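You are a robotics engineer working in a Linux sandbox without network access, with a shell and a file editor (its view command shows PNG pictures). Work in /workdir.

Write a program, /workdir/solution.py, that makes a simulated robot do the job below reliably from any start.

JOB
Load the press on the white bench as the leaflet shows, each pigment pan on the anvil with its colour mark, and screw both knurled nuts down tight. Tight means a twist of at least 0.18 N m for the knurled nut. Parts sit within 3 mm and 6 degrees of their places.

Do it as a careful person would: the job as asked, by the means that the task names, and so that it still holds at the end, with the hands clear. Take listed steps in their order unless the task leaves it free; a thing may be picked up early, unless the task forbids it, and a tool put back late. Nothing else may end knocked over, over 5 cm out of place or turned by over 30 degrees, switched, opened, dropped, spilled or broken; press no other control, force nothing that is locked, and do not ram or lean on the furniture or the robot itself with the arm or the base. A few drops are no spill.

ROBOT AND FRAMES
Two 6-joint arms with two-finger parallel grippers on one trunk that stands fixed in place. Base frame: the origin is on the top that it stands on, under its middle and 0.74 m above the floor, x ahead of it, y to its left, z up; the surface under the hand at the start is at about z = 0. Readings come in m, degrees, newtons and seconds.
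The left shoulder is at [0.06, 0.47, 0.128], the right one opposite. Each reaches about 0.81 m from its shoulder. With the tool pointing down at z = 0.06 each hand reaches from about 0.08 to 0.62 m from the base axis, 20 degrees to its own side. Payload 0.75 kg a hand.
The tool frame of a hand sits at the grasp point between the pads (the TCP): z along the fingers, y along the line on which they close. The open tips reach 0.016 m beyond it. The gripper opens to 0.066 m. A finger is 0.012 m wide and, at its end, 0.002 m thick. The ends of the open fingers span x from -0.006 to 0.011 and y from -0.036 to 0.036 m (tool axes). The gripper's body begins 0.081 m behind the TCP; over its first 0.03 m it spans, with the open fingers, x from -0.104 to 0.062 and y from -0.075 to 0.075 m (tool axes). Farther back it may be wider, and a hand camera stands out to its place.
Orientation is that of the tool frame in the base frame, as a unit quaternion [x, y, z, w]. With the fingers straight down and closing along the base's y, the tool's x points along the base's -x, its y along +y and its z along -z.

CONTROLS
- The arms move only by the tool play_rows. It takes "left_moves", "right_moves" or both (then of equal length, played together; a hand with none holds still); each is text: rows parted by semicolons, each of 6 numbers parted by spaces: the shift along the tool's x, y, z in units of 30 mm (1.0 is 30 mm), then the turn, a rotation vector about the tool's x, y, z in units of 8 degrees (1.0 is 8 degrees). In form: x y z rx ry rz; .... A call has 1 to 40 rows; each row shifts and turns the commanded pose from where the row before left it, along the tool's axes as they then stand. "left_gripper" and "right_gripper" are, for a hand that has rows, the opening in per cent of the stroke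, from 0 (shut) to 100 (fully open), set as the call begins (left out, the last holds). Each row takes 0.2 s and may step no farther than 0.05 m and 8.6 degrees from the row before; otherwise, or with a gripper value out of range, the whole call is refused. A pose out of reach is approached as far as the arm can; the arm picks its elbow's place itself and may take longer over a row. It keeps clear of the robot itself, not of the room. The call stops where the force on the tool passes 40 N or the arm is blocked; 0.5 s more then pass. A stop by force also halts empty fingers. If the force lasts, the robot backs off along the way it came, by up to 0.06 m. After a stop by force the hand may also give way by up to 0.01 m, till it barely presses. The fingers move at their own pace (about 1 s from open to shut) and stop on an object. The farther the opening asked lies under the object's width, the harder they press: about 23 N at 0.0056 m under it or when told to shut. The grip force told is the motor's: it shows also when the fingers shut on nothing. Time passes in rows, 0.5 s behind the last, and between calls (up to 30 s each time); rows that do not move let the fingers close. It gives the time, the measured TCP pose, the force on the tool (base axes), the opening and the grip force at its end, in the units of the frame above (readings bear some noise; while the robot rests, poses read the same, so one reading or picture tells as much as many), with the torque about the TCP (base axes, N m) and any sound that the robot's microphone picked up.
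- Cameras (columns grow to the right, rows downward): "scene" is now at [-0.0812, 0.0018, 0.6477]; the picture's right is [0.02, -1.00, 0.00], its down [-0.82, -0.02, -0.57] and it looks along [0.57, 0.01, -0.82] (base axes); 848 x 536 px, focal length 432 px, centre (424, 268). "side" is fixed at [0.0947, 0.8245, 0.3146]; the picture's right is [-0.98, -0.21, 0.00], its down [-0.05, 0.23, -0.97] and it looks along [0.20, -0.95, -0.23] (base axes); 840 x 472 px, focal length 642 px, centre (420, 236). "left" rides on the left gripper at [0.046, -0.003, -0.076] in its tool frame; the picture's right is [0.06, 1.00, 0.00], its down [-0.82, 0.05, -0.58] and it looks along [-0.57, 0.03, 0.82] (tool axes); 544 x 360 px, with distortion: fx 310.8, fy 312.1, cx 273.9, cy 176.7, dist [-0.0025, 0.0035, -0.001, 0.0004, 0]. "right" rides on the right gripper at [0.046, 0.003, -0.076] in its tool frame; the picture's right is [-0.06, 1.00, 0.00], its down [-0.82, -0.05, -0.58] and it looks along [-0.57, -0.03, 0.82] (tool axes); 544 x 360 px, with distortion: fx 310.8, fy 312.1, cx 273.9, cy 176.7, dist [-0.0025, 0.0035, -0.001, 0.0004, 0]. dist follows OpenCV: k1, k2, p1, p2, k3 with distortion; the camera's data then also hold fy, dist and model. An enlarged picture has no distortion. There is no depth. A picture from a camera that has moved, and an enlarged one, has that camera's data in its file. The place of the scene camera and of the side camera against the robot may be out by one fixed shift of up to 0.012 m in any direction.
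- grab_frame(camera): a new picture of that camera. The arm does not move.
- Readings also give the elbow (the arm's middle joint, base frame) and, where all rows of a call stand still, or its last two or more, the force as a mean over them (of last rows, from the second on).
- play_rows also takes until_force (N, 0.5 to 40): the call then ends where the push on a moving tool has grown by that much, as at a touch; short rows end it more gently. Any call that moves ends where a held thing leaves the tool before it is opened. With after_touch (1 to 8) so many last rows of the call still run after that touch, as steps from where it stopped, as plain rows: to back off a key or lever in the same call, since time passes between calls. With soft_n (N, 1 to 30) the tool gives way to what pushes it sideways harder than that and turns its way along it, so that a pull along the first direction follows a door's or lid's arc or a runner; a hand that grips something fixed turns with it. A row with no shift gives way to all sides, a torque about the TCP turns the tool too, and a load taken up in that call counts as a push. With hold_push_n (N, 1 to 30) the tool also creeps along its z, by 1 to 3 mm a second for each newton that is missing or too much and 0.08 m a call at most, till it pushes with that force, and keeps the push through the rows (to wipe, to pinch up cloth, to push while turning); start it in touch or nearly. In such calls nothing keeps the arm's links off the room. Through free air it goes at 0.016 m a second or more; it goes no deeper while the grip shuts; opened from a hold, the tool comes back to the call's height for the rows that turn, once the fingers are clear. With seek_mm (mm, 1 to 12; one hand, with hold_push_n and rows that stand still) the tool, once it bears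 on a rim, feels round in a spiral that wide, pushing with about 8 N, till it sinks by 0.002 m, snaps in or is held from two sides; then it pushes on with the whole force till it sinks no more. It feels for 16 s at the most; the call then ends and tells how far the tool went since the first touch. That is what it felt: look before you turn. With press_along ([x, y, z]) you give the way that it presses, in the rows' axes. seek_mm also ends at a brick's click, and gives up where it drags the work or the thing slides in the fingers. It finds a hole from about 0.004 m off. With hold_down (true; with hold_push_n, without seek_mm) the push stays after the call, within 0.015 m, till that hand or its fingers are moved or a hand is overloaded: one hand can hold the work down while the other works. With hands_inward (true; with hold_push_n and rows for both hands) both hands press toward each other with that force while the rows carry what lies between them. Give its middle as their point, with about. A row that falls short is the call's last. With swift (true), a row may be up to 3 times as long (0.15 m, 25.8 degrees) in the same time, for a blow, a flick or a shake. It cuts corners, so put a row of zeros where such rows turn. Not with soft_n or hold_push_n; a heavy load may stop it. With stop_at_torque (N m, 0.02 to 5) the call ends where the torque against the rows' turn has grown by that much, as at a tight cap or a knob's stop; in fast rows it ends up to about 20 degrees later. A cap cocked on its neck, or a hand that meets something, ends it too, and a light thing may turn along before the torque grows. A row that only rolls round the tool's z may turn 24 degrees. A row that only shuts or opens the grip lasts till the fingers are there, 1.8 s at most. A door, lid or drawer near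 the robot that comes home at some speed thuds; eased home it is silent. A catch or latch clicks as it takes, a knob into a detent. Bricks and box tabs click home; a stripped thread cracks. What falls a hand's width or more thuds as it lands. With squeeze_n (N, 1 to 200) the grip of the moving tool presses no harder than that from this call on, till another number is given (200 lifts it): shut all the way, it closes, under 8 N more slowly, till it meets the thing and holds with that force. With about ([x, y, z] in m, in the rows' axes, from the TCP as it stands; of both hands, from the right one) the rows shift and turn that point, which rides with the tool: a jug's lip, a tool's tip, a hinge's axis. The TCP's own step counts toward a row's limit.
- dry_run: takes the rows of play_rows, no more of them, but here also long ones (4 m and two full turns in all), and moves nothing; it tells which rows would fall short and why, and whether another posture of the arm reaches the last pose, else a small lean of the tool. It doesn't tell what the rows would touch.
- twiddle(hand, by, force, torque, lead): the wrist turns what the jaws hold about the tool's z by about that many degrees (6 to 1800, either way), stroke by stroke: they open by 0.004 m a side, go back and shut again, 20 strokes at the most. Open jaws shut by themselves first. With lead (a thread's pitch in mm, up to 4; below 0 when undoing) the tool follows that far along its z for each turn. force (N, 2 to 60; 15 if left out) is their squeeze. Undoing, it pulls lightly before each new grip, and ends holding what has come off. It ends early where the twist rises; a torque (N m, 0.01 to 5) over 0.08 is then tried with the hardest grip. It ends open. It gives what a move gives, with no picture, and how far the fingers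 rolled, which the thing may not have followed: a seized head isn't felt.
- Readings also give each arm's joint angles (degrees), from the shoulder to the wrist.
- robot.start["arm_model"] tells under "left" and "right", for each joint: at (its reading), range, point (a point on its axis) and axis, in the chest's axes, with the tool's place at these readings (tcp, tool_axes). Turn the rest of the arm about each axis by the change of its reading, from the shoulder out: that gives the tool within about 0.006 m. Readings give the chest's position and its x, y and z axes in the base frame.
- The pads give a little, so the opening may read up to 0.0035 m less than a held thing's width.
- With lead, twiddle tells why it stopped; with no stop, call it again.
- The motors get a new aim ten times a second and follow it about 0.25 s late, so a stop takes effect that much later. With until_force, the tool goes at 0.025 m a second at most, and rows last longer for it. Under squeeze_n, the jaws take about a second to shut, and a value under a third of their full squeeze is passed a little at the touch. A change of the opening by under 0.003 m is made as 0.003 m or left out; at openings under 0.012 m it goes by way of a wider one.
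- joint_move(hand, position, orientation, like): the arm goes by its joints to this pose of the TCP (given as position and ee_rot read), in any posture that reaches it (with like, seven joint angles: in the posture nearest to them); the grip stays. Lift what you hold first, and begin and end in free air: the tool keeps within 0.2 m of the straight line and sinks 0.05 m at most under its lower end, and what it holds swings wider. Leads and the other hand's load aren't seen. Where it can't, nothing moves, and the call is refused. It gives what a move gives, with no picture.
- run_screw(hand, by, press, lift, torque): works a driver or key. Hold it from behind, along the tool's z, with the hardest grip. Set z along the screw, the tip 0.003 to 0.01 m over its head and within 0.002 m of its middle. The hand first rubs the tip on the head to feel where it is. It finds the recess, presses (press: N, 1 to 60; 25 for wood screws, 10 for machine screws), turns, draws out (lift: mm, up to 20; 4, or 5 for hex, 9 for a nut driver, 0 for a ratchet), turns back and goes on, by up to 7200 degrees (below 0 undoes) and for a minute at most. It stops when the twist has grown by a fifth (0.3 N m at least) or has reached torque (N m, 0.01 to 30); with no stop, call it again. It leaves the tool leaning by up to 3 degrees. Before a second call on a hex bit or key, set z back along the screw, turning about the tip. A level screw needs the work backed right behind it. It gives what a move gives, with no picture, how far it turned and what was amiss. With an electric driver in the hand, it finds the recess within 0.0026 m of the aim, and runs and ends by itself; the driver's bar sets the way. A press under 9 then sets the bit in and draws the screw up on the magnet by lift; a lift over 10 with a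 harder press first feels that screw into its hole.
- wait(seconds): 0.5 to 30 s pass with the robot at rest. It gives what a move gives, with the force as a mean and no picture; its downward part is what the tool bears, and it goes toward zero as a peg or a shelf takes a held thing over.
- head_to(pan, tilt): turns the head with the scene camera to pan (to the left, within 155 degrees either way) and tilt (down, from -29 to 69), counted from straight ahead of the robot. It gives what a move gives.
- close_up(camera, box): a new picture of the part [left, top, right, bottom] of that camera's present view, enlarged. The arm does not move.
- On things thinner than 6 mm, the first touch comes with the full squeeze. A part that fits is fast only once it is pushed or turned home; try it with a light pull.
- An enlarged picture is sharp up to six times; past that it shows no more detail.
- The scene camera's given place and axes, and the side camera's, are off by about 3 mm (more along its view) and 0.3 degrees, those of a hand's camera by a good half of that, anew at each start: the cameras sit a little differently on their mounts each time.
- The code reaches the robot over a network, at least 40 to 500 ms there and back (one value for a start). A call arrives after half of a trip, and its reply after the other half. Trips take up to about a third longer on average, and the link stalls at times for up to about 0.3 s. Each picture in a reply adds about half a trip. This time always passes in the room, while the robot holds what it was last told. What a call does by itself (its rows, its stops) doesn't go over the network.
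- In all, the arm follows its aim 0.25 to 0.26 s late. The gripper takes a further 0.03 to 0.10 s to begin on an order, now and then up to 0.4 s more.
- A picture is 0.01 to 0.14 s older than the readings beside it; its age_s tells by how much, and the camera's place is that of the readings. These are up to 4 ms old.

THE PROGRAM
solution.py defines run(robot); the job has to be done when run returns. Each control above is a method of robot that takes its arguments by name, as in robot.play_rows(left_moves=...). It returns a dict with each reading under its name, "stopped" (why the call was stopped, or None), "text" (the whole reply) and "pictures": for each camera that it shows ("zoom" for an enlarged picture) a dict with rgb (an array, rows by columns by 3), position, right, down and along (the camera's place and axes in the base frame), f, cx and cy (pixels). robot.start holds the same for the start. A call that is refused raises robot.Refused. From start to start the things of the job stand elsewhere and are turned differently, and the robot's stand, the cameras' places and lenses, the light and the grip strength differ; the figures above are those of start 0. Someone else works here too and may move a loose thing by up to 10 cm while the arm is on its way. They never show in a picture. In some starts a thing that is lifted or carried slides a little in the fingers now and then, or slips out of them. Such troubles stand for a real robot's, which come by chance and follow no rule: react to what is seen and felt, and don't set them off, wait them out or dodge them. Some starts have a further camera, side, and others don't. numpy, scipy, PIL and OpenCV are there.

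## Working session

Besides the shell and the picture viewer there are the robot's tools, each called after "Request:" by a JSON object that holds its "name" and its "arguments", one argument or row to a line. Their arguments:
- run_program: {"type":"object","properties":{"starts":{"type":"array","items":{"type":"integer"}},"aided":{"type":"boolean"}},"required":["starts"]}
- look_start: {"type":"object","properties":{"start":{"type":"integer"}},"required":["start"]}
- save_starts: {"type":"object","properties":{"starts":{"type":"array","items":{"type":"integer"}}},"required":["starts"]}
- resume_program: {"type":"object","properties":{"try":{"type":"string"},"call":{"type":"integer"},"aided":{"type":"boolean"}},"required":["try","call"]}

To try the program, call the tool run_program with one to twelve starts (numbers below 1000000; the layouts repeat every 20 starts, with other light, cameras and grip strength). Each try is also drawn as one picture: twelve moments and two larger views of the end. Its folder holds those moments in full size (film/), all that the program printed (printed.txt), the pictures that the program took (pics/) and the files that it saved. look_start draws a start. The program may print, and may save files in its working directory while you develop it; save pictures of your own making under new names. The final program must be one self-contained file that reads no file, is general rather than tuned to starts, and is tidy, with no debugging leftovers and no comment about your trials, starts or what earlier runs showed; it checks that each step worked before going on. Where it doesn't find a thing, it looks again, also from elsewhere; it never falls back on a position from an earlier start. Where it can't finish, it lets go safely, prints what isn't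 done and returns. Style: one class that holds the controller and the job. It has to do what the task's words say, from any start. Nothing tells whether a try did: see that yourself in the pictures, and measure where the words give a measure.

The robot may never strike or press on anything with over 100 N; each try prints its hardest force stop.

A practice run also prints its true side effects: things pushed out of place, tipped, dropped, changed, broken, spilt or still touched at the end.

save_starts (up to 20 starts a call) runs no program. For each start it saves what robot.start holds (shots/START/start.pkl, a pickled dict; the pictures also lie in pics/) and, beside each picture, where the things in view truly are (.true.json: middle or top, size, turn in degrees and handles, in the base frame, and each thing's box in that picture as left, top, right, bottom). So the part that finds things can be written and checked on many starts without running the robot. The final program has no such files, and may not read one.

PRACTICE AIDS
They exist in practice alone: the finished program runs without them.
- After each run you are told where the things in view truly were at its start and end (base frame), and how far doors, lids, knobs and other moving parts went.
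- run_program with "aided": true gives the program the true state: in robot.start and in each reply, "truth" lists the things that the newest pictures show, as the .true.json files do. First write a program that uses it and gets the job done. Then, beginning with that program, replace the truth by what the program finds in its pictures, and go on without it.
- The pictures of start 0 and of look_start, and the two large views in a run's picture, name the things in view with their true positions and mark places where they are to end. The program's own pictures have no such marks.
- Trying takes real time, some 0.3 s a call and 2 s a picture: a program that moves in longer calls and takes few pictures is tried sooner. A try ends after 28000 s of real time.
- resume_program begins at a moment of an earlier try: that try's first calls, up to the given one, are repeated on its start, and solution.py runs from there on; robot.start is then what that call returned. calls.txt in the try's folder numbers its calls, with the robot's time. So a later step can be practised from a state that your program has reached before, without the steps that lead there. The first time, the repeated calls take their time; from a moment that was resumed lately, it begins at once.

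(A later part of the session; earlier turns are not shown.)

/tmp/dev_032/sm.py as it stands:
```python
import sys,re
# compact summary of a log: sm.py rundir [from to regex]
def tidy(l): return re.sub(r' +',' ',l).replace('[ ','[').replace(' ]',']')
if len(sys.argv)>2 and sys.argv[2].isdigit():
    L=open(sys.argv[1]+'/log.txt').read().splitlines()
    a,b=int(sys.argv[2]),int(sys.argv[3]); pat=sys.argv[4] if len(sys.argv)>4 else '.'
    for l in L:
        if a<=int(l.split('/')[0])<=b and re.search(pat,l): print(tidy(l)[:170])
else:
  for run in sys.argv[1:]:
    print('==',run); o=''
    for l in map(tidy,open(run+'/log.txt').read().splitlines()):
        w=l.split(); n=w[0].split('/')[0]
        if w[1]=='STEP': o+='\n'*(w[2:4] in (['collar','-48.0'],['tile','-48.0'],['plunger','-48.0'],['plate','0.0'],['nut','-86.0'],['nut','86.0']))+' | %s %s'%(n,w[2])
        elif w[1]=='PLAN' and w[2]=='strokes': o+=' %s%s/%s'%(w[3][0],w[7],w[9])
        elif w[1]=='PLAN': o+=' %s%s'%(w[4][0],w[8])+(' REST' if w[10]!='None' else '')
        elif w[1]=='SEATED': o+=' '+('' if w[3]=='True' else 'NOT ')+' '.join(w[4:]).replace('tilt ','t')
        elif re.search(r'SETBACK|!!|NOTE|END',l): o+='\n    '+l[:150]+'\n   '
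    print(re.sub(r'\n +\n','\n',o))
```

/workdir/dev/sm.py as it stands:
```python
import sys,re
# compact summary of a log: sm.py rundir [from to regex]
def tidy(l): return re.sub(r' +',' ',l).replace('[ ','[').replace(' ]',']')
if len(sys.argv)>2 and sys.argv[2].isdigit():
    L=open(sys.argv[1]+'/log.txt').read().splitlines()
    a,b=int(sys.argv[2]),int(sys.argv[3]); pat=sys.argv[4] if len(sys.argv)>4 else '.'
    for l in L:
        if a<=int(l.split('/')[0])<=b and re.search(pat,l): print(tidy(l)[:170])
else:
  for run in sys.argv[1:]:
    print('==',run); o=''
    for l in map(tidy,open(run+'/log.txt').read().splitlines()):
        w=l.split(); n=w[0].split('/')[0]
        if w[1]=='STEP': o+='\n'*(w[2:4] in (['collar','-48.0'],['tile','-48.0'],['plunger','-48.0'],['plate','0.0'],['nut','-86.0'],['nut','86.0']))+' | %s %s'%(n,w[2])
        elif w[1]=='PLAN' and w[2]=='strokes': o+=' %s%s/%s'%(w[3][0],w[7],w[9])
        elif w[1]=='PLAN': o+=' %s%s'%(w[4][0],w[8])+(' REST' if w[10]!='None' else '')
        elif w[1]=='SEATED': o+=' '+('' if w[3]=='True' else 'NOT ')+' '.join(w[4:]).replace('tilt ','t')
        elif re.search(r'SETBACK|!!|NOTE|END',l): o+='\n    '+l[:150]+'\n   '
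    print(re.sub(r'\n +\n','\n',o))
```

```bash
cd /workdir; python3 dev/sm.py runs/033* | grep -v 'has slipped' | sed 's/NOTE //; s/^ *//' | tr '\n' ' ' | sed 's/ | /\n/g; s/==/\n==/g' | sed -E 's/ [0-9]+\/[0-9]+ / ;/g' | cut -c1-700
```

```text
== runs/033_start2
14 pan l0 [0.6 -0.1 0.1] t0.3
44 pan l0 [0.9 0.4 0.] t0.3
77 pan l0 [1.5 0.7 0.2] t0.2
111 collar l0 ;drop collar [330. 89. 35.] on press [-50. 2.] [0.1 -0.5 -0.5] t0.1
136 collar l0 ;drop collar [309. 189. 136.] on press [-139. -47.] ;!! play_rows None {'heard': 'thud'} ;found [('collar', [248, 185, 19], 92)] ;lies collar [246. 187. 21.] tilt 91 on press [-119. -107.] False l-40 REST ;!! play_rows None {'left hand out of reach, approached as far as the arm can': 'row 30 (row 30: joint 5 at its end (1 is at the shoulder); sho ;!! play_rows None {'left hand out of reach, approached as far as the arm can': 'row 3 (row 3: joint 5 at its end (1 is at the shoulder); short ;!! play_rows None {'left hand out of reach, approached as far as the arm can': 'row 3 (row 3: joint 5 at its end (1 is at the shoulder); short ;!! play_rows None {'left hand out of reach, appr
243 collar l0 ;drop collar [301. -1. 69.] on press [45. 2.] [0.1 0.5 -0.7] t0.1
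264 tile l0 ;!! play_rows stopped in row 5 (left hand): the held thing left the tool; the commanded pose is now the measured one {} ;found [('tile', [387, 260, 10], 0)] ;lies tile [387. 259. 12.] tilt 9 on press [-229. 7.] False l0 ;drop tile [388. 261. 25.] on press [-230. 7.] ;found [('tile', [389, 261, 10], 0)] ;lies tile [388. 261. 12.] tilt 9 on press [-231. 8.] False l0 [-1.1 -1.3 0.6] t0.2
350 tile l0 ;drop tile [378. 310. 128.] on press [-275. -16.] ;found [('tile', [370, 291, 10], 0)] ;lies tile [374. 294. 5.] tilt 9 on press [-258. -15.] False l0 [-1.2 -0.3 0.1] t3.2
403 tile l0 ;drop tile [301. -1. 48.] on press [45. 1.] [-1.7 0.2 0.6] t4.7
425 plunger r24 ;drop plunger [328. 87. 68.] on press [-48. 1.] ;SETBACK the plunger is not in sight ;found [('plunger', [319, 91, 37], 11)] ;lies plunger [320. 91. 35.] tilt 12 on press [-49. -8.] False l0 [0.5 -0.1 -0.1] t0.1
488 plunger r8 ;drop plunger [282. -49. 141.] on press [96. -2.] ;!! play_rows None {'heard': 'thud'} ;found [('plunger', [268, -13, 9], 69)] ;SETBACK the plunger is not in sight ;found [('plunger', [280, 22, 9], 83)] ;lies plunger [277. 22. 7.] tilt 73 on press [29. -28.] False ;SETBACK the plunger lies where no hand can take it to its place ;found [('plunger', [280, 22, 9], 83)] ;lies plunger [277. 24. 12.] tilt 78 on press [26. -29.] False ;SETBACK the plunger lies where no hand can take it to its place ;found [('plunger', [308, 6, 30], 72)] ;SETBACK the plunger is not in sight ;GAVE UP the plunger is not in sight
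550 plunger r0 ;drop plunger [295. -5. 53.] on press [49. -3.] [1.5 0.2 -0.] t0.2
577 plate r8 ;drop plate [340. 31. 116.] on press [1. 29.] ;found [('plate', [407, 13, 13], 0)] ;lies plate [408. 12. 12.] tilt 5 on press [-1. 101.] False l8 NOT [2. 0.7 8.1] t0.4 l0 NOT [1.6 0.4 8.3] t0.4 l0 NOT [1.8 0.4 7.5] t0.0 l0 ;SETBACK the left hand is held up ;GAVE UP the left hand is held up ;END  
== runs/033_start5
14 pan l0 [-0.7 0.6 -0.3] t0.3
45 pan l0 [-0. 0.4 -0.1] t0.3
72 pan l0 [0.2 -0.9 0.1] t0.2
107 collar l0 ;drop collar [169. 16. 102.] on press [-47. -0.] [-0.1 -0.3 -0.4] t0.1
125 collar l0 ;drop collar [218. 0. 52.] on press [4. -0.] NOT [4.4 -1.5 2.3] t14.6 r0 [-0.1 -0.5 -0.5] t0.4
177 collar l0 ;drop collar [261. -13. 66.] on press [49. 0.] [-1. 0.7 -0.4] t0.7
198 tile l0 ;SETBACK the left hand is held up l0 ;drop tile [169. 15. 74.] on press [-47. -1.] [-1.3 0.3 1.1] t6.2
222 tile l0 ;drop tile [213. -1. 97.] on press [-0. -2.] [-1.5 0.7 0.8] t6.0
242 tile l0 ;drop tile [264. -12. 95.] on press [51. 2.] [-2.1 1.7 0.2] t5.1
262 plunger r0 ;drop plunger [210. -82. 135.] on press [20. -81.] ;!! play_rows None {'heard': 'thud'} ;found [('plunger', [147, 5, 65], 92)] ;SETBACK the plunger is not in sight ;found [('plunger', [237, -41, 38], 11)] ;SETBACK the plunger is not in sight ;found [('plunger', [149, 4, 58], 91)] ;SETBACK the plunger is not in sight ;found [('plunger', [261, -41, -10], 19)] ;lies plunger [253. -41. 4.] tilt 19 on press [50. -30.] False ;SETBACK the plunger lies where no hand can take it to its place ;GAVE UP the plunger lies where no hand can take it to its place
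324 plunger r0 ;drop plunger [243. -184. 134.] on press [83. -169.] ;!! play_rows None {'heard': 'thud'} ;found [('plunger', [245, -184, 4], 0)] ;lies plunger [245. -184. 4.] tilt 0 on press [84. -168.] True r0 [0.7 -1. -0.2] t0.1
376 plunger r0 ;drop plunger [261. -12. 41.] on press [49. 1.] [0.2 0.7 -0.1] t0.2
397 plate r0 ;drop plate [208. -28. 125.] on press [3. -30.] ;SETBACK the guide plate is not in sight ;found [('plate', [193, -74, 13], 0)] ;lies plate [193. -73. 13.] tilt 1 on press [2. -78.] True r0 ;SETBACK the guide plate has not found both posts ;SETBACK the guide plate has not found both posts ;SETBACK the guide plate has not found both posts ;SETBACK the guide plate has not found both posts ;GAVE UP the guide plate has not found both posts ;END  
```

```bash
cd /workdir; ls; ls dev; wc -l dev/p*.py
```

```text
dev
pics
runs
shots
solution.py
start0
an1.py
an2.py
an3.py
an4.py
an5.py
base.py
build.sh
cal.py
debug.py
drop.py
dv.py
e1.py
e2.py
e3.py
e4.py
e5.py
e6.py
ed.py
errs.py
g1.py
g2.py
g3.py
kin.py
mont.py
offline.py
p1_geom.py
p2_shapes.py
p3_vision.py
p4_hand.py
p5_class.py
p9_run.py
plot.py
res.sh
rp.py
sm.py
t1.py
t2.py
t3.py
t4.py
t5.py
t6.py
t7.py
t8.py
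t9.py
truth.py
vis0.py
   83 dev/p1_geom.py
  196 dev/p2_shapes.py
  278 dev/p3_vision.py
  122 dev/p4_hand.py
 1024 dev/p5_class.py
    4 dev/p9_run.py
   16 dev/plot.py
 1723 total
```

```bash
cd /workdir; cat dev/p5_class.py | sed -n 1,520p
```

```text
# ---------------------------------------------------------------- the job

def part(name, width, grip, foot, entry, release, seat, slack, leeway, shade, face):
    """Heights: of the finger ends on the part, then of its foot as supplied, on entering, when let go and seated."""
    return Record(name=name, width=width, grip=grip, foot=foot, entry=entry, release=release, seat=seat,
                  slack=slack, leeway=leeway, shade=shade, face=face)


def disc(z, radii):
    return np.vstack([ring(0, z, radius, 12)[:, :3] for radius in radii])


def corners(half, low, high):
    return np.array(list(product((-half, half), (-half, half), (low, high))))


def strip(z):
    return np.array([(x, y, z) for x in (-66, -30, -20, 20, 30, 66) for y in (-7, 0, 7)])


PARTS = {
    "press": part("press", 72, 0, 0, 0, 0, 0, 0, 0, "dark", strip(BASE_TOP) + (0, 25, 0)),
    "plate": part("guide plate", 36, 1.0, 13, 92, 48, 48, 0.5, 3.0, "tinted", strip(6)),
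    "bar": part("pressure bar", 24, 2.0, 13, 92, 66, 66, 0.5, 3.0, "light", strip(10)),
    "collar": part("collar", 38, 13.0, 4, 26, 14, 14, 0.7, 3.0, "light", disc(22, (17,))),
    "pan": part("pan", 26, 1.0, 13, 22, 22, 22, 0.5, 2.1, "tinted", disc(4, (3, 6, 9))),
    "plunger": part("plunger", 12, 13.0, 4, 36, 33, 33, 0.6, 2.9, "brass", disc(8, (0, 5, 9))),
    "tile": part("tile", 25, 3.8, 10, 36, 33, 26, 0.7, 3.8, "light", disc(7, (3, 6, 9))),
    "nut": part("knurled nut", 28.5, 5.0, 4, 92, 84, 84, 0.45, 3.6, "dark", disc(15, (7, 9, 11))),
}
STEPS = ([(kind, x) for kind in ("pan", "collar", "tile", "plunger") for x in ANVILS]
         + [("plate", 0.0), ("bar", 0.0)] + [(kind, x) for x in POSTS for kind in ("nut", "tighten")]
         + [("tighten", POSTS[0])])
SURVEY_STRIPS = ((60, 500), (-220, 240), (-520, -80))
TRUNK = shape([ring(0, 0, 1, 1)], [], [solid(0, 0, 60, 60), solid(0, 0, 700, 35)], 700, 60)
SPARE_OPENING, TRAY_FLOOR = 11.0, 4.0
LEANS, STEEP_LEANS, LYING = (0, 8, -8, 16, -16, 24, -24), (32, -32, 40, -40, 48, -48), 45.0
OFFSETS = ((0, 0), (0, 0), (1, 0), (-1, 0), (0, 1), (0, -1))
SHIFTS = ((0, 0), (1.2, 0), (-1.2, 0), (0, 1), (0, -1), (2, 0.6), (-2, -0.6), (0, 0), (2, -0.6), (-2, 0.6), (1, 0), (-1, 0))
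# What a match must have: score and visible edges at least, surprise at most.
EXPECTED, STRAYED, INCIDENTAL = (0.42, 20, 55), (0.48, 40, 55), (0.6, 50, 16)
NUT_SEAT, NUT_FREE, PITCH, TIGHT = 76.0, 76.55, 1.25, 0.38


class Setback(Exception):
    """A step did not work out."""


class Lost(Setback):
    """A thing has to be found anew."""

    def __init__(self, thing, what="is not in sight"):
        super().__init__(f"the {thing.part.name} {what}")
        self.thing = thing


class PressLoader:
    """Keeps one joint estimate of the hands, cameras and things, and works through the leaflet with it."""

    def __init__(self, robot):
        self.robot = robot
        self.frames, self.covariance = [], np.zeros((0, 0))
        self.things, self.press, self.marks, self.steps = [], None, {}, list(STEPS)
        self.shapes, self.nut_heights, self.lost = dict(SHAPES), {}, {}
        self.arms = [self.new_arm(name) for name in ("left", "right")]
        picture = robot.start["pictures"]["scene"]
        stated = make_view(picture).pose
        self.head = self.new_frame(stated, None, spread(7, 7, 0.35, 0.35), reading=stated)
        self.bench, self.heading, self.surveys, self.insertions = None, None, 0, 0

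    def new_arm(self, name):
        start = self.robot.start
        reading = self.reading(start, name)
        arm = self.new_frame(reading, None, spread(5, 5, 2.5, 2.5), name=name, reading=reading, command=reading,
                             anchors=[], bias=np.zeros(6), opening=start[name + "_grip_width"] * 1000,
                             links=arm_links(start["arm_model"][name], np.array(start["chest position"]) * 1000),
                             held=None, parked=False, rising=False, wide=make_view(start["pictures"][name]))
        arm.camera = self.new_frame(inv(reading) @ arm.wide.pose, arm, spread(2, 2, 0.3, 0.3))
        return arm

    # ------------------------------------------------------------ the estimate

    def new_frame(self, pose, parent, covariance, **more):
        frame = Record(pose=pose, parent=parent, cells=slice(len(self.covariance), len(self.covariance) + 6), **more)
        self.frames.append(frame)
        self.covariance = np.pad(self.covariance, (0, 6))
        self.loosen(frame, covariance)
        return frame

    def loosen(self, frame, covariance):
        self.covariance[frame.cells, frame.cells] += covariance

    def attach(self, frame, parent, pose, covariance):
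        """Makes a frame ride on a parent from now on; the covariance is given in the frame's own axes."""
        frame.parent, frame.pose = parent, pose
        self.covariance[frame.cells], self.covariance[:, frame.cells] = 0, 0
        axes = np.kron(np.eye(2), pose[:3, :3])
        self.loosen(frame, axes @ covariance @ axes.T)

    def equate(self, frame, source):
        """Gives a frame the pose and the very same error as another one."""
        frame.pose, frame.reading = source.pose, source.reading
        self.covariance[frame.cells] = self.covariance[source.cells]
        self.covariance[:, frame.cells] = self.covariance[:, source.cells]

    def recall(self, arm):
        """An arm's error goes with its posture, so it is much as it was for the nearest earlier picture."""
        def apart(anchor):
            gone = twist_between(anchor.reading, reading)
            return 0.012 * norm(gone[:3]) + 0.025 * np.degrees(norm(gone[3:]))

        reading, anchor = arm.reading, None
        if arm.anchors:
            anchor = min(arm.anchors, key=apart)
            self.equate(arm, anchor)
            self.follow(arm, reading)
            shift = min(0.15 + apart(anchor), 3)
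            self.loosen(arm, spread(shift, 0.7 * shift, 0.29 * shift, 0.2 * shift))
        if anchor is None or apart(anchor) > 0.4:
            anchor = self.new_frame(arm.pose, None, 0)
            arm.anchors.append(anchor)
        self.equate(anchor, arm)

    def where(self, frame):
        return np.eye(4) if frame is None else self.where(frame.parent) @ frame.pose

    def relation(self, camera, frame):
        """The frame as the camera should see it, with that pose's derivative and covariance."""
        pose = self.where(frame)
        slope = np.zeros((6, len(self.covariance)))
        for link, sign in ((frame, 1), (camera, -1)):
            while link is not None:
                axes = pose[:3, :3].T @ self.where(link.parent)[:3, :3]
                lever = (inv(pose) @ self.where(link))[:3, 3]
                slope[:, link.cells] += sign * np.block([[axes, np.cross(lever, axes.T).T], [0 * axes, axes]])
                link = link.parent
        return inv(self.where(camera)) @ pose, slope, slope @ self.covariance @ slope.T

    def covers(self, camera, thing):
        """The other things that may hide some of this one, as the camera sees them."""
        back = inv(self.where(camera))
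        centre = (back @ self.where(thing))[:3, 3]
        found = self.nuts_on(back @ thing.pose) if thing is self.press else []
        for other in self.things:
            pose = back @ self.where(other)
            apart = norm(np.cross(pose[:3, 3], centre)) / norm(centre)
            if other is not thing and apart < other.body.radius + other.body.height + thing.body.radius + 20:
                found.append((other.body, pose))
        return found

    def nuts_on(self, press_pose):
        return [(SHAPES["nut"], press_pose @ standing(slot, 0, self.nut_height(slot))) for slot in self.nut_heights]

    def observe(self, camera, view, frame, body, covers=(), demands=EXPECTED):
        """Matches a shape in a picture; a good match corrects the whole estimate."""
        guess, slope, covariance = self.relation(camera, frame)
        covariance += doubt(view, body, guess)
        found = fit(view, body, guess, covariance, covers)
        if found.score < demands[0] or found.seen < demands[1] or found.surprise > demands[2]:
            return False
        gain = self.covariance @ slope.T @ inv(covariance)
        change = gain @ step_of(inv(guess) @ found.pose)
        self.covariance -= gain @ (covariance - inv(inv(covariance) + found.information)) @ gain.T
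        self.covariance = (self.covariance + self.covariance.T) / 2
        for each in self.frames:
            each.pose = moved(each.pose, change[each.cells])
        return True

    def sees(self, camera, view, thing, demands=EXPECTED):
        return self.observe(camera, view, thing, thing.body, self.covers(camera, thing), demands)

    @staticmethod
    def follow(frame, reading):
        """Carries a frame along with its reading, whose error is taken to stay as it was."""
        frame.pose = rigid(frame.pose[:3, :3] @ frame.reading[:3, :3].T @ reading[:3, :3],
                           frame.pose[:3, 3] + reading[:3, 3] - frame.reading[:3, 3])
        frame.reading = reading

    # ------------------------------------------------------------ moving

    @staticmethod
    def reading(reply, name):
        return rigid(Rotation.from_quat(reply[name + "_ee_rot"]).as_matrix(), np.array(reply[name + "_position"]) * 1000)

    def note(self, reply):
        for arm in self.arms:
            self.follow(arm, self.reading(reply, arm.name))
            arm.opening = reply[arm.name + "_grip_width"] * 1000
            arm.twist = -np.dot(reply[arm.name + "_ft_torque"], arm.reading[:3, 2])
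        return reply

    @staticmethod
    def as_read(arm, pose):
        """What the arm would read with its hand truly at that pose."""
        return rigid(arm.reading[:3, :3] @ arm.pose[:3, :3].T @ pose[:3, :3],
                     pose[:3, 3] + arm.reading[:3, 3] - arm.pose[:3, 3])

    def play(self, arm, commands, opening=None, **options):
        """Plays commanded poses as rows; tells whether all of them ran."""
        poses = [arm.command]
        for command in commands:
            poses += straight(poses[-1], command, 45)
        rows = [step_of(inv(a) @ b) / np.repeat([30, np.radians(8)], 3) for a, b in zip(poses, poses[1:])]
        if opening is not None:
            options[arm.name + "_gripper"] = float(np.clip(100 * opening / FULL_OPENING, 0, 100))
        arm.parked = False
        for first in range(0, len(rows), 40):
            options[arm.name + "_moves"] = ";".join(" ".join(f"{v:.5f}" for v in row) for row in rows[first:first + 40])
            reply = self.note(self.robot.play_rows(**options))
            if reply["stopped"] or any("out of reach" in key for key in reply):
                arm.command, arm.bias = arm.reading, np.zeros(6)
                return False
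        arm.command = poses[-1]
        return True

    def move(self, arm, poses, opening=None, **options):
        """Takes the hand through true poses; tells whether it got through."""
        return self.play(arm, self.commands_for(arm, poses + poses[-1:]), opening, **options)

    def commands_for(self, arm, poses):
        commands, last = [], arm.pose
        for pose in poses:
            climb = pose[2, 3] - last[2, 3]
            if abs(climb) > 0.9 and (climb > 0) != arm.rising:
                arm.rising = climb > 0
                commands.append(led(arm.links, self.aim(arm, last), UP if arm.rising else DOWN))
            commands.append(led(arm.links, self.aim(arm, pose), UP if arm.rising else DOWN))
            last = pose
        return commands

    def aim(self, arm, pose):
        return moved(within_reach(arm.links, self.as_read(arm, pose), LEAST_BEND), arm.bias)

    def approach(self, arm, goal, lift=12.0):
        """Comes to a pose from above, so that the joints' friction acts alike each time."""
        height = arm.pose[2, 3] - goal[2, 3]
        poses = [raised(goal, h) for h in np.arange(height, lift + 5, -12)]
        if norm(arm.pose[:2, 3] - goal[:2, 3]) > 6:
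            top = raised(arm.pose, max(0, lift - height))
            poses = [top] + straight(top, raised(goal, max(height, lift)), 15) + poses
        commands, aim = self.commands_for(arm, poses), self.aim(arm, goal)
        commands += [led(arm.links, aim, UP, lift)] * 2
        commands += [led(arm.links, aim, DOWN, share * lift) for share in (0.95, 0.65, 0.4, 0.2, 0.08, 0, 0)]
        arm.rising = False
        self.play(arm, commands)

    def set_grip(self, arm, opening):
        self.play(arm, [arm.command] * 3, opening)

    def comfortable(self, arm, pose):
        read = self.as_read(arm, pose)
        return shifted(pose, (within_reach(arm.links, read, EASY_BEND - 3) - read)[:3, 3])

    def route(self, arm, goal):
        """Up, across and down, high enough to clear the press where it lies near the way."""
        start, floor = arm.pose, 70.0
        hang = TIP_Z + (arm.held.part.grip + 3 if arm.held else 0)
        if self.press is None:
            floor = 150.0
        else:
            way = np.linspace(start[:3, 3], goal[:3, 3], 30) * (1, 1, 0)
            nearest = distance_to(apply(inv(self.press.pose), way), self.press.body.solids).min()
            if nearest < (125 if arm.held and not arm.held.body.round else 90):
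                floor = POST_TOP + (28 if ("bar", 0.0) in self.steps else 40)
        level = max(start[2, 3], goal[2, 3], floor + hang)
        first, last = raised(start, level - start[2, 3]), raised(goal, level - goal[2, 3])
        stride = 22 if arm.held else 35
        poses = (straight(start, first, 15) + [first] + swung(arm.links, first, last, stride) + [last]
                 + straight(last, goal, 15))
        return [self.comfortable(arm, pose) for pose in poses]

    def travel(self, arm, goal, opening=None):
        for _ in range(4):
            arm.command, arm.bias = moved(arm.command, -0.3 * arm.bias), np.zeros(6)
            arrived = self.move(arm, self.route(arm, goal), opening)
            self.check_hold(arm)
            if arrived:
                return
        raise Setback(f"the {arm.name} arm is stopped on its way")

    def park(self, arm):
        if not arm.parked:
            side = np.sign(arm.links.shoulder[1])
            grip = inv(arm.held.pose) if arm.held else holding(0, 0)
            self.travel(arm, standing(260, 390 * side, 225, -0.38 * side) @ grip)
            arm.parked = True

    def park_others(self, arm):
        for other in self.arms:
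            if other is not arm:
                self.park(other)

    @staticmethod
    def miss(arm, goal):
        """What the finger ends lack to their goal, as a twist."""
        tip = rigid(None, (TIP_MIDDLE, 0, TIP_Z))
        return twist_between(arm.pose @ tip, goal @ tip)

    def correct(self, arm, goal, gains):
        limits = np.repeat([15, 0.08], 3)
        arm.bias = np.clip(arm.bias + gains * twist_between(arm.pose, goal), -limits, limits)

    def settle(self, arm, goal, sideways, upward, yaw=2.0, tries=15):
        """Approaches a pose again and again, each time allowing for the last miss."""
        pressed = 0
        for attempt in range(tries):
            self.approach(arm, goal)
            self.check_hold(arm)
            miss, gain = self.miss(arm, goal), max(0.9 - 0.25 * attempt, 0.35)
            worst = max(norm(miss[:2]) / sideways, abs(miss[2]) / upward,
                        np.degrees(norm(miss[3:5])) / 1.2, np.degrees(abs(miss[5])) / yaw)
            if worst < 1 + 0.13 * max(0, attempt - 4):
                return
            if miss[2] < -max(upward, 1.5) and pressed > 4:
                raise Setback(f"the {arm.name} hand is held up")
            pressed = pressed - gain * miss[2] if miss[2] < -max(upward, 1.5) else 0
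            self.correct(arm, goal, gain)
        if worst > 3:
            raise Setback(f"the {arm.name} hand does not come to its place")

    def lower(self, arm, goal, stride, push=6.0, steering=0.4):
        """Goes down to a pose in short steps until it is there or held up; gives the height that is left."""
        level = height = -self.miss(arm, goal)[2]
        while height > 0.4 and height - level < (2.5 if height < 1.5 else push):
            self.correct(arm, raised(goal, height), steering * np.array([1, 1, 0, 1, 1, 1]))
            step = min(stride, max(height, 1.0))
            level -= step
            if not self.move(arm, [raised(goal, level + step / 2), raised(goal, level)]):
                return -self.miss(arm, goal)[2]
            height = -self.miss(arm, goal)[2]
        return height

    def rise(self, arm, height):
        """Lifts what the hand holds, or draws the empty hand back along its fingers."""
        top = raised(arm.pose, height) if arm.held else arm.pose @ standing(z=-height)
        self.move(arm, [self.comfortable(arm, pose) for pose in straight(arm.pose, top, 8)])

    # ------------------------------------------------------------ looking

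    def enlarged(self, name, wide, camera, points):
        """A close-up of the part of the present view that holds these points."""
        pixels = project(wide, apply(inv(self.where(camera)), points))
        low, high = np.clip(pixels.min(0), 0, wide.size - 40), np.clip(pixels.max(0), 40, wide.size)
        box = [int(v) for v in np.r_[low, np.maximum(high, low + 40)]]
        return make_view(self.robot.close_up(camera=name, box=box)["pictures"]["zoom"])

    def photograph(self, arm, points=None):
        self.recall(arm)
        if points is not None:
            return self.enlarged(arm.name, arm.wide, arm.camera, points)
        arm.wide = make_view(self.robot.grab_frame(camera=arm.name)["pictures"][arm.name])
        return arm.wide

    def hand_view(self, arm, points=None):
        view = self.photograph(arm, points)
        mask_fingers(view, inv(arm.camera.pose), arm.opening)
        return view

    def find_fingers(self, arm):
        """Finds how the camera sits on the hand, from the dark fingers against the brightest of several backgrounds."""
        start, brightest = arm.pose, 0
        for count, turn in enumerate((0, 40, -40, 80, -80)):
            self.travel(arm, standing(*start[:3, 3], np.radians(turn)) @ rigid(start[:3, :3]))
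            picture = self.robot.grab_frame(camera=arm.name)["pictures"][arm.name]
            brightest = np.maximum(brightest, picture["rgb"])
            view, fingers = make_view(dict(picture, rgb=brightest)), fingers_shape(arm.opening)
            if count > 1 and self.observe(arm.camera, view, arm, fingers, (), (1.0 - 0.1 * count, 50, 60)):
                return
        raise Setback(f"the {arm.name} camera does not show its fingers")

    def close_view(self, arm, thing):
        """An enlarged picture of a round thing, or else a whole one."""
        if not thing.body.round:
            return self.hand_view(arm)
        return self.hand_view(arm, apply(self.where(thing), corners(thing.body.radius + 7, 0, thing.body.height)))

    def shows(self, arm, view, thing):
        """Whether so much of a thing should be in a picture that it cannot be missed."""
        pose = self.relation(arm.camera, thing)[0]
        return traced(view, thing.body, pose, self.covers(arm.camera, thing)).weights.sum() > 45

    def look(self, arm, thing):
        """Measures a thing and the things around it from the hand's camera."""
        view = self.hand_view(arm)
        if not self.sees(arm.camera, view, thing) and (thing is not self.press or self.shows(arm, view, thing)):
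            self.loosen(thing, spread(6, 2, 0, 3))
            self.loosen(arm, spread(1.5, 1.5, 0.7, 0.7))
            demands = STRAYED if thing is self.press else EXPECTED
            if not (self.sees(arm.camera, view, thing, demands)
                    or self.sees(arm.camera, self.close_view(arm, thing), thing, demands)):
                raise Lost(thing)
        self.look_around(arm, view, thing)

    def look_around(self, arm, view, thing):
        eye = self.where(arm.camera)[:3, 3]
        for other in sorted(self.things, key=lambda t: norm(self.where(t)[:3, 3] - eye))[:8]:
            if other is not thing and other.parent is None:
                self.sees(arm.camera, view, other, INCIDENTAL)

    def look_closely(self, arm, thing):
        if not self.sees(arm.camera, self.close_view(arm, thing), thing):
            self.look(arm, thing)

    def measure_held(self, arm):
        """Measures how the thing sits in the fingers, in which it may have slid; tells whether all seems well."""
        view = self.close_view(arm, arm.held)
        for shift, turn in ((0.5, 1.0), (3, 8)):
            self.loosen(arm.held, np.diag(np.r_[shift, 0.05, shift, np.radians([0.2, turn, 0.1])] ** 2))
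            if self.sees(arm.camera, view, arm.held) or not self.shows(arm, view, arm.held):
                return True
        return False

    def check_hold(self, arm):
        thing = arm.held
        if thing and arm.opening < 0.3 * thing.part.width:
            self.let_go(arm)
            raise Lost(thing, "has slipped out of the fingers")

    def flat_guesses(self, eye, view, kind):
        """Where in a picture a part of this kind may be standing on the bench or in a tray."""
        body = self.shapes[kind]
        ray = eye[:3, :3] @ np.r_[(view.size / 2 - view.centre) / view.focal, 1]
        middle = eye[:3, 3] - ray * eye[2, 3] / ray[2]
        turns = (0,) if body.round else np.radians(np.arange(0, 360 if kind == "press" else 180, 2.5))
        plane = inv(eye) @ standing(middle[0], middle[1], PARTS[kind].foot)
        return [pose for _, pose in search(view, body, plane, 290, turns, 7 if body.round else 2)]

    def fallen_guesses(self, eye, view, kind):
        """Where a lost part may be lying near its last known place, perhaps on something and aslant."""
        if kind not in self.lost or self.press is None:
            return []
        body, centre = SHAPES[kind], np.r_[self.lost[kind][:2, 3], 45]
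        if (np.abs(project(view, apply(inv(eye), centre)) / view.size - 0.5) > 0.4).any():
            return []
        steps = np.outer(np.linspace(-0.12, 0.12, 3 if body.round else 9), eye[:3, 3] - centre)
        poses = [inv(eye) @ shifted(attitude, centre + step)
                 for attitude in attitudes(body, yaw_of(self.lost[kind])) for step in steps]
        found = []
        for _, pose in rummage(view, body, poses, 100, 4):
            if sum(norm((pose - other)[:2, 3]) < 15 for other in found) < 4 and len(found) < 24:
                found.append(pose)
        return found

    def sightings(self, camera, view, kind):
        """Everything in a picture that looks like a part of this kind, as its score, pose and colour."""
        body, expected, eye = self.shapes[kind], PARTS[kind], self.where(camera)
        white = np.percentile(view.rgb.reshape(-1, 3), 85, axis=0)
        found = []
        for fallen, guesses in ((False, self.flat_guesses), (True, self.fallen_guesses)):
            for pose in guesses(eye, view, kind):
                for _ in range(2 + fallen):
                    covers = self.nuts_on(pose) if kind == "press" else ()
                    match = refine(view, body, pose, pose, spread(15, 15, 8, 4) if fallen else spread(3, 5, 1, 3), covers)
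                    pose = match.pose
                colour, mottle = colour_at(view, pose, expected.face)
                whole = match.seen / shown(body, level_edges(body, inv(pose)[:3, 3]), pose, covers)[:, 10].sum()
                suits = body is not SHAPES[kind] or expected.shade in shades(colour / white, mottle)
                pose = eye @ pose
                if not fallen:
                    ray = pose[:3, 3] - eye[:3, 3]
                    pose = standing(*(eye[:3, 3] + ray * (expected.foot - eye[2, 3]) / ray[2]), yaw_of(pose))
                if match.score > 0.45 and whole > 0.7 and suits and -20 < pose[2, 3] < POST_TOP + 25:
                    found.append(Record(score=match.score * min(whole, 1) - 0.04 * fallen, pose=pose, fallen=fallen,
                                        colour=colour / white, view=view, camera=camera))
        return found

    def overlook(self, place):
        """Takes the nearer free hand to where it has a good view of a place, and tells which one that is."""
        arm = min(self.arms, key=lambda a: (a.held is not None, norm(place[:2, 3] - a.links.shoulder[:2])))
        self.park_others(arm)
        above = standing(*place[:2, 3], POST_TOP + 40, bearing(arm.links, place[:3, 3]))
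        self.travel(arm, above @ standing(-20) @ holding(0, 0), FULL_OPENING)
        return arm

    def viewpoints(self):
        """Sets of pictures of the bench: first from the head, then from the hands."""
        for arm in self.arms:
            self.park(arm)
        for pan, tilt in ((0, 58), (8, 63)):
            self.note(self.robot.head_to(pan=pan, tilt=tilt))
            wide = make_view(self.robot.grab_frame(camera="scene")["pictures"]["scene"])
            self.follow(self.head, wide.pose)
            self.bench = Record(view=wide, eye=self.head.pose)
            regions = [[(x, y, 10) for x in (90, 520) for y in ys] for ys in SURVEY_STRIPS]
            regions += [corners(140, 0, 90) + place[:3, 3] * (1, 1, 0) for place in self.lost.values()]
            yield [(self.head, self.enlarged("scene", wide, self.head, region)) for region in regions]
        for place in list(self.lost.values()):
            arm = self.overlook(place)
            yield [(arm.camera, self.hand_view(arm))]
        for arm in [arm for arm in self.arms if not arm.held]:
            side = np.sign(arm.links.shoulder[1])
            self.park_others(arm)
            for x, y in ((230, 330), (230, 150), (120, 230), (200, 20)):
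                self.travel(arm, standing(x, y * side, 190, -0.3 * side) @ holding(0, -10), FULL_OPENING)
                yield [(arm.camera, self.hand_view(arm))]

    def is_over(self, thing, kind, pose):
        """Whether a part at this pose would be within the outline of a thing."""
        points = apply(pose, [(0, 0, 0)] if SHAPES[kind].round else [(x, 0, 0) for x in (-70, 0, 70)])
        local = apply(inv(self.where(thing)), points)
        local[:, 2] = thing.body.solids[0].low + 1
        return distance_to(local, thing.body.solids).max() < 3

    def is_known(self, kind, sighting):
        """Whether what was sighted must be something that is known already."""
        if not sighting.fallen:
            return any(self.is_over(thing, kind, sighting.pose) for thing in self.things)
        places = [self.where(thing) for thing in self.things if thing.kind == kind]
        places += [self.slot_pose(slot, PARTS[kind].seat) for each, slot in set(STEPS) - set(self.steps) if each == kind]
        middle, eye = (0, 0, SHAPES[kind].height / 2), self.where(sighting.camera)[:3, 3]
        ray = apply(sighting.pose, middle) - eye
        return any(norm(np.cross(apply(place, middle) - eye, ray)) < 13 * norm(ray) for place in places)

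    def survey(self, needed):
        """Finds the press and all parts that are not known; a part of the needed kind must be among them."""
        self.surveys += 1
        for pictures in self.viewpoints():
            for kind in filter(self.lacking, PARTS):
```

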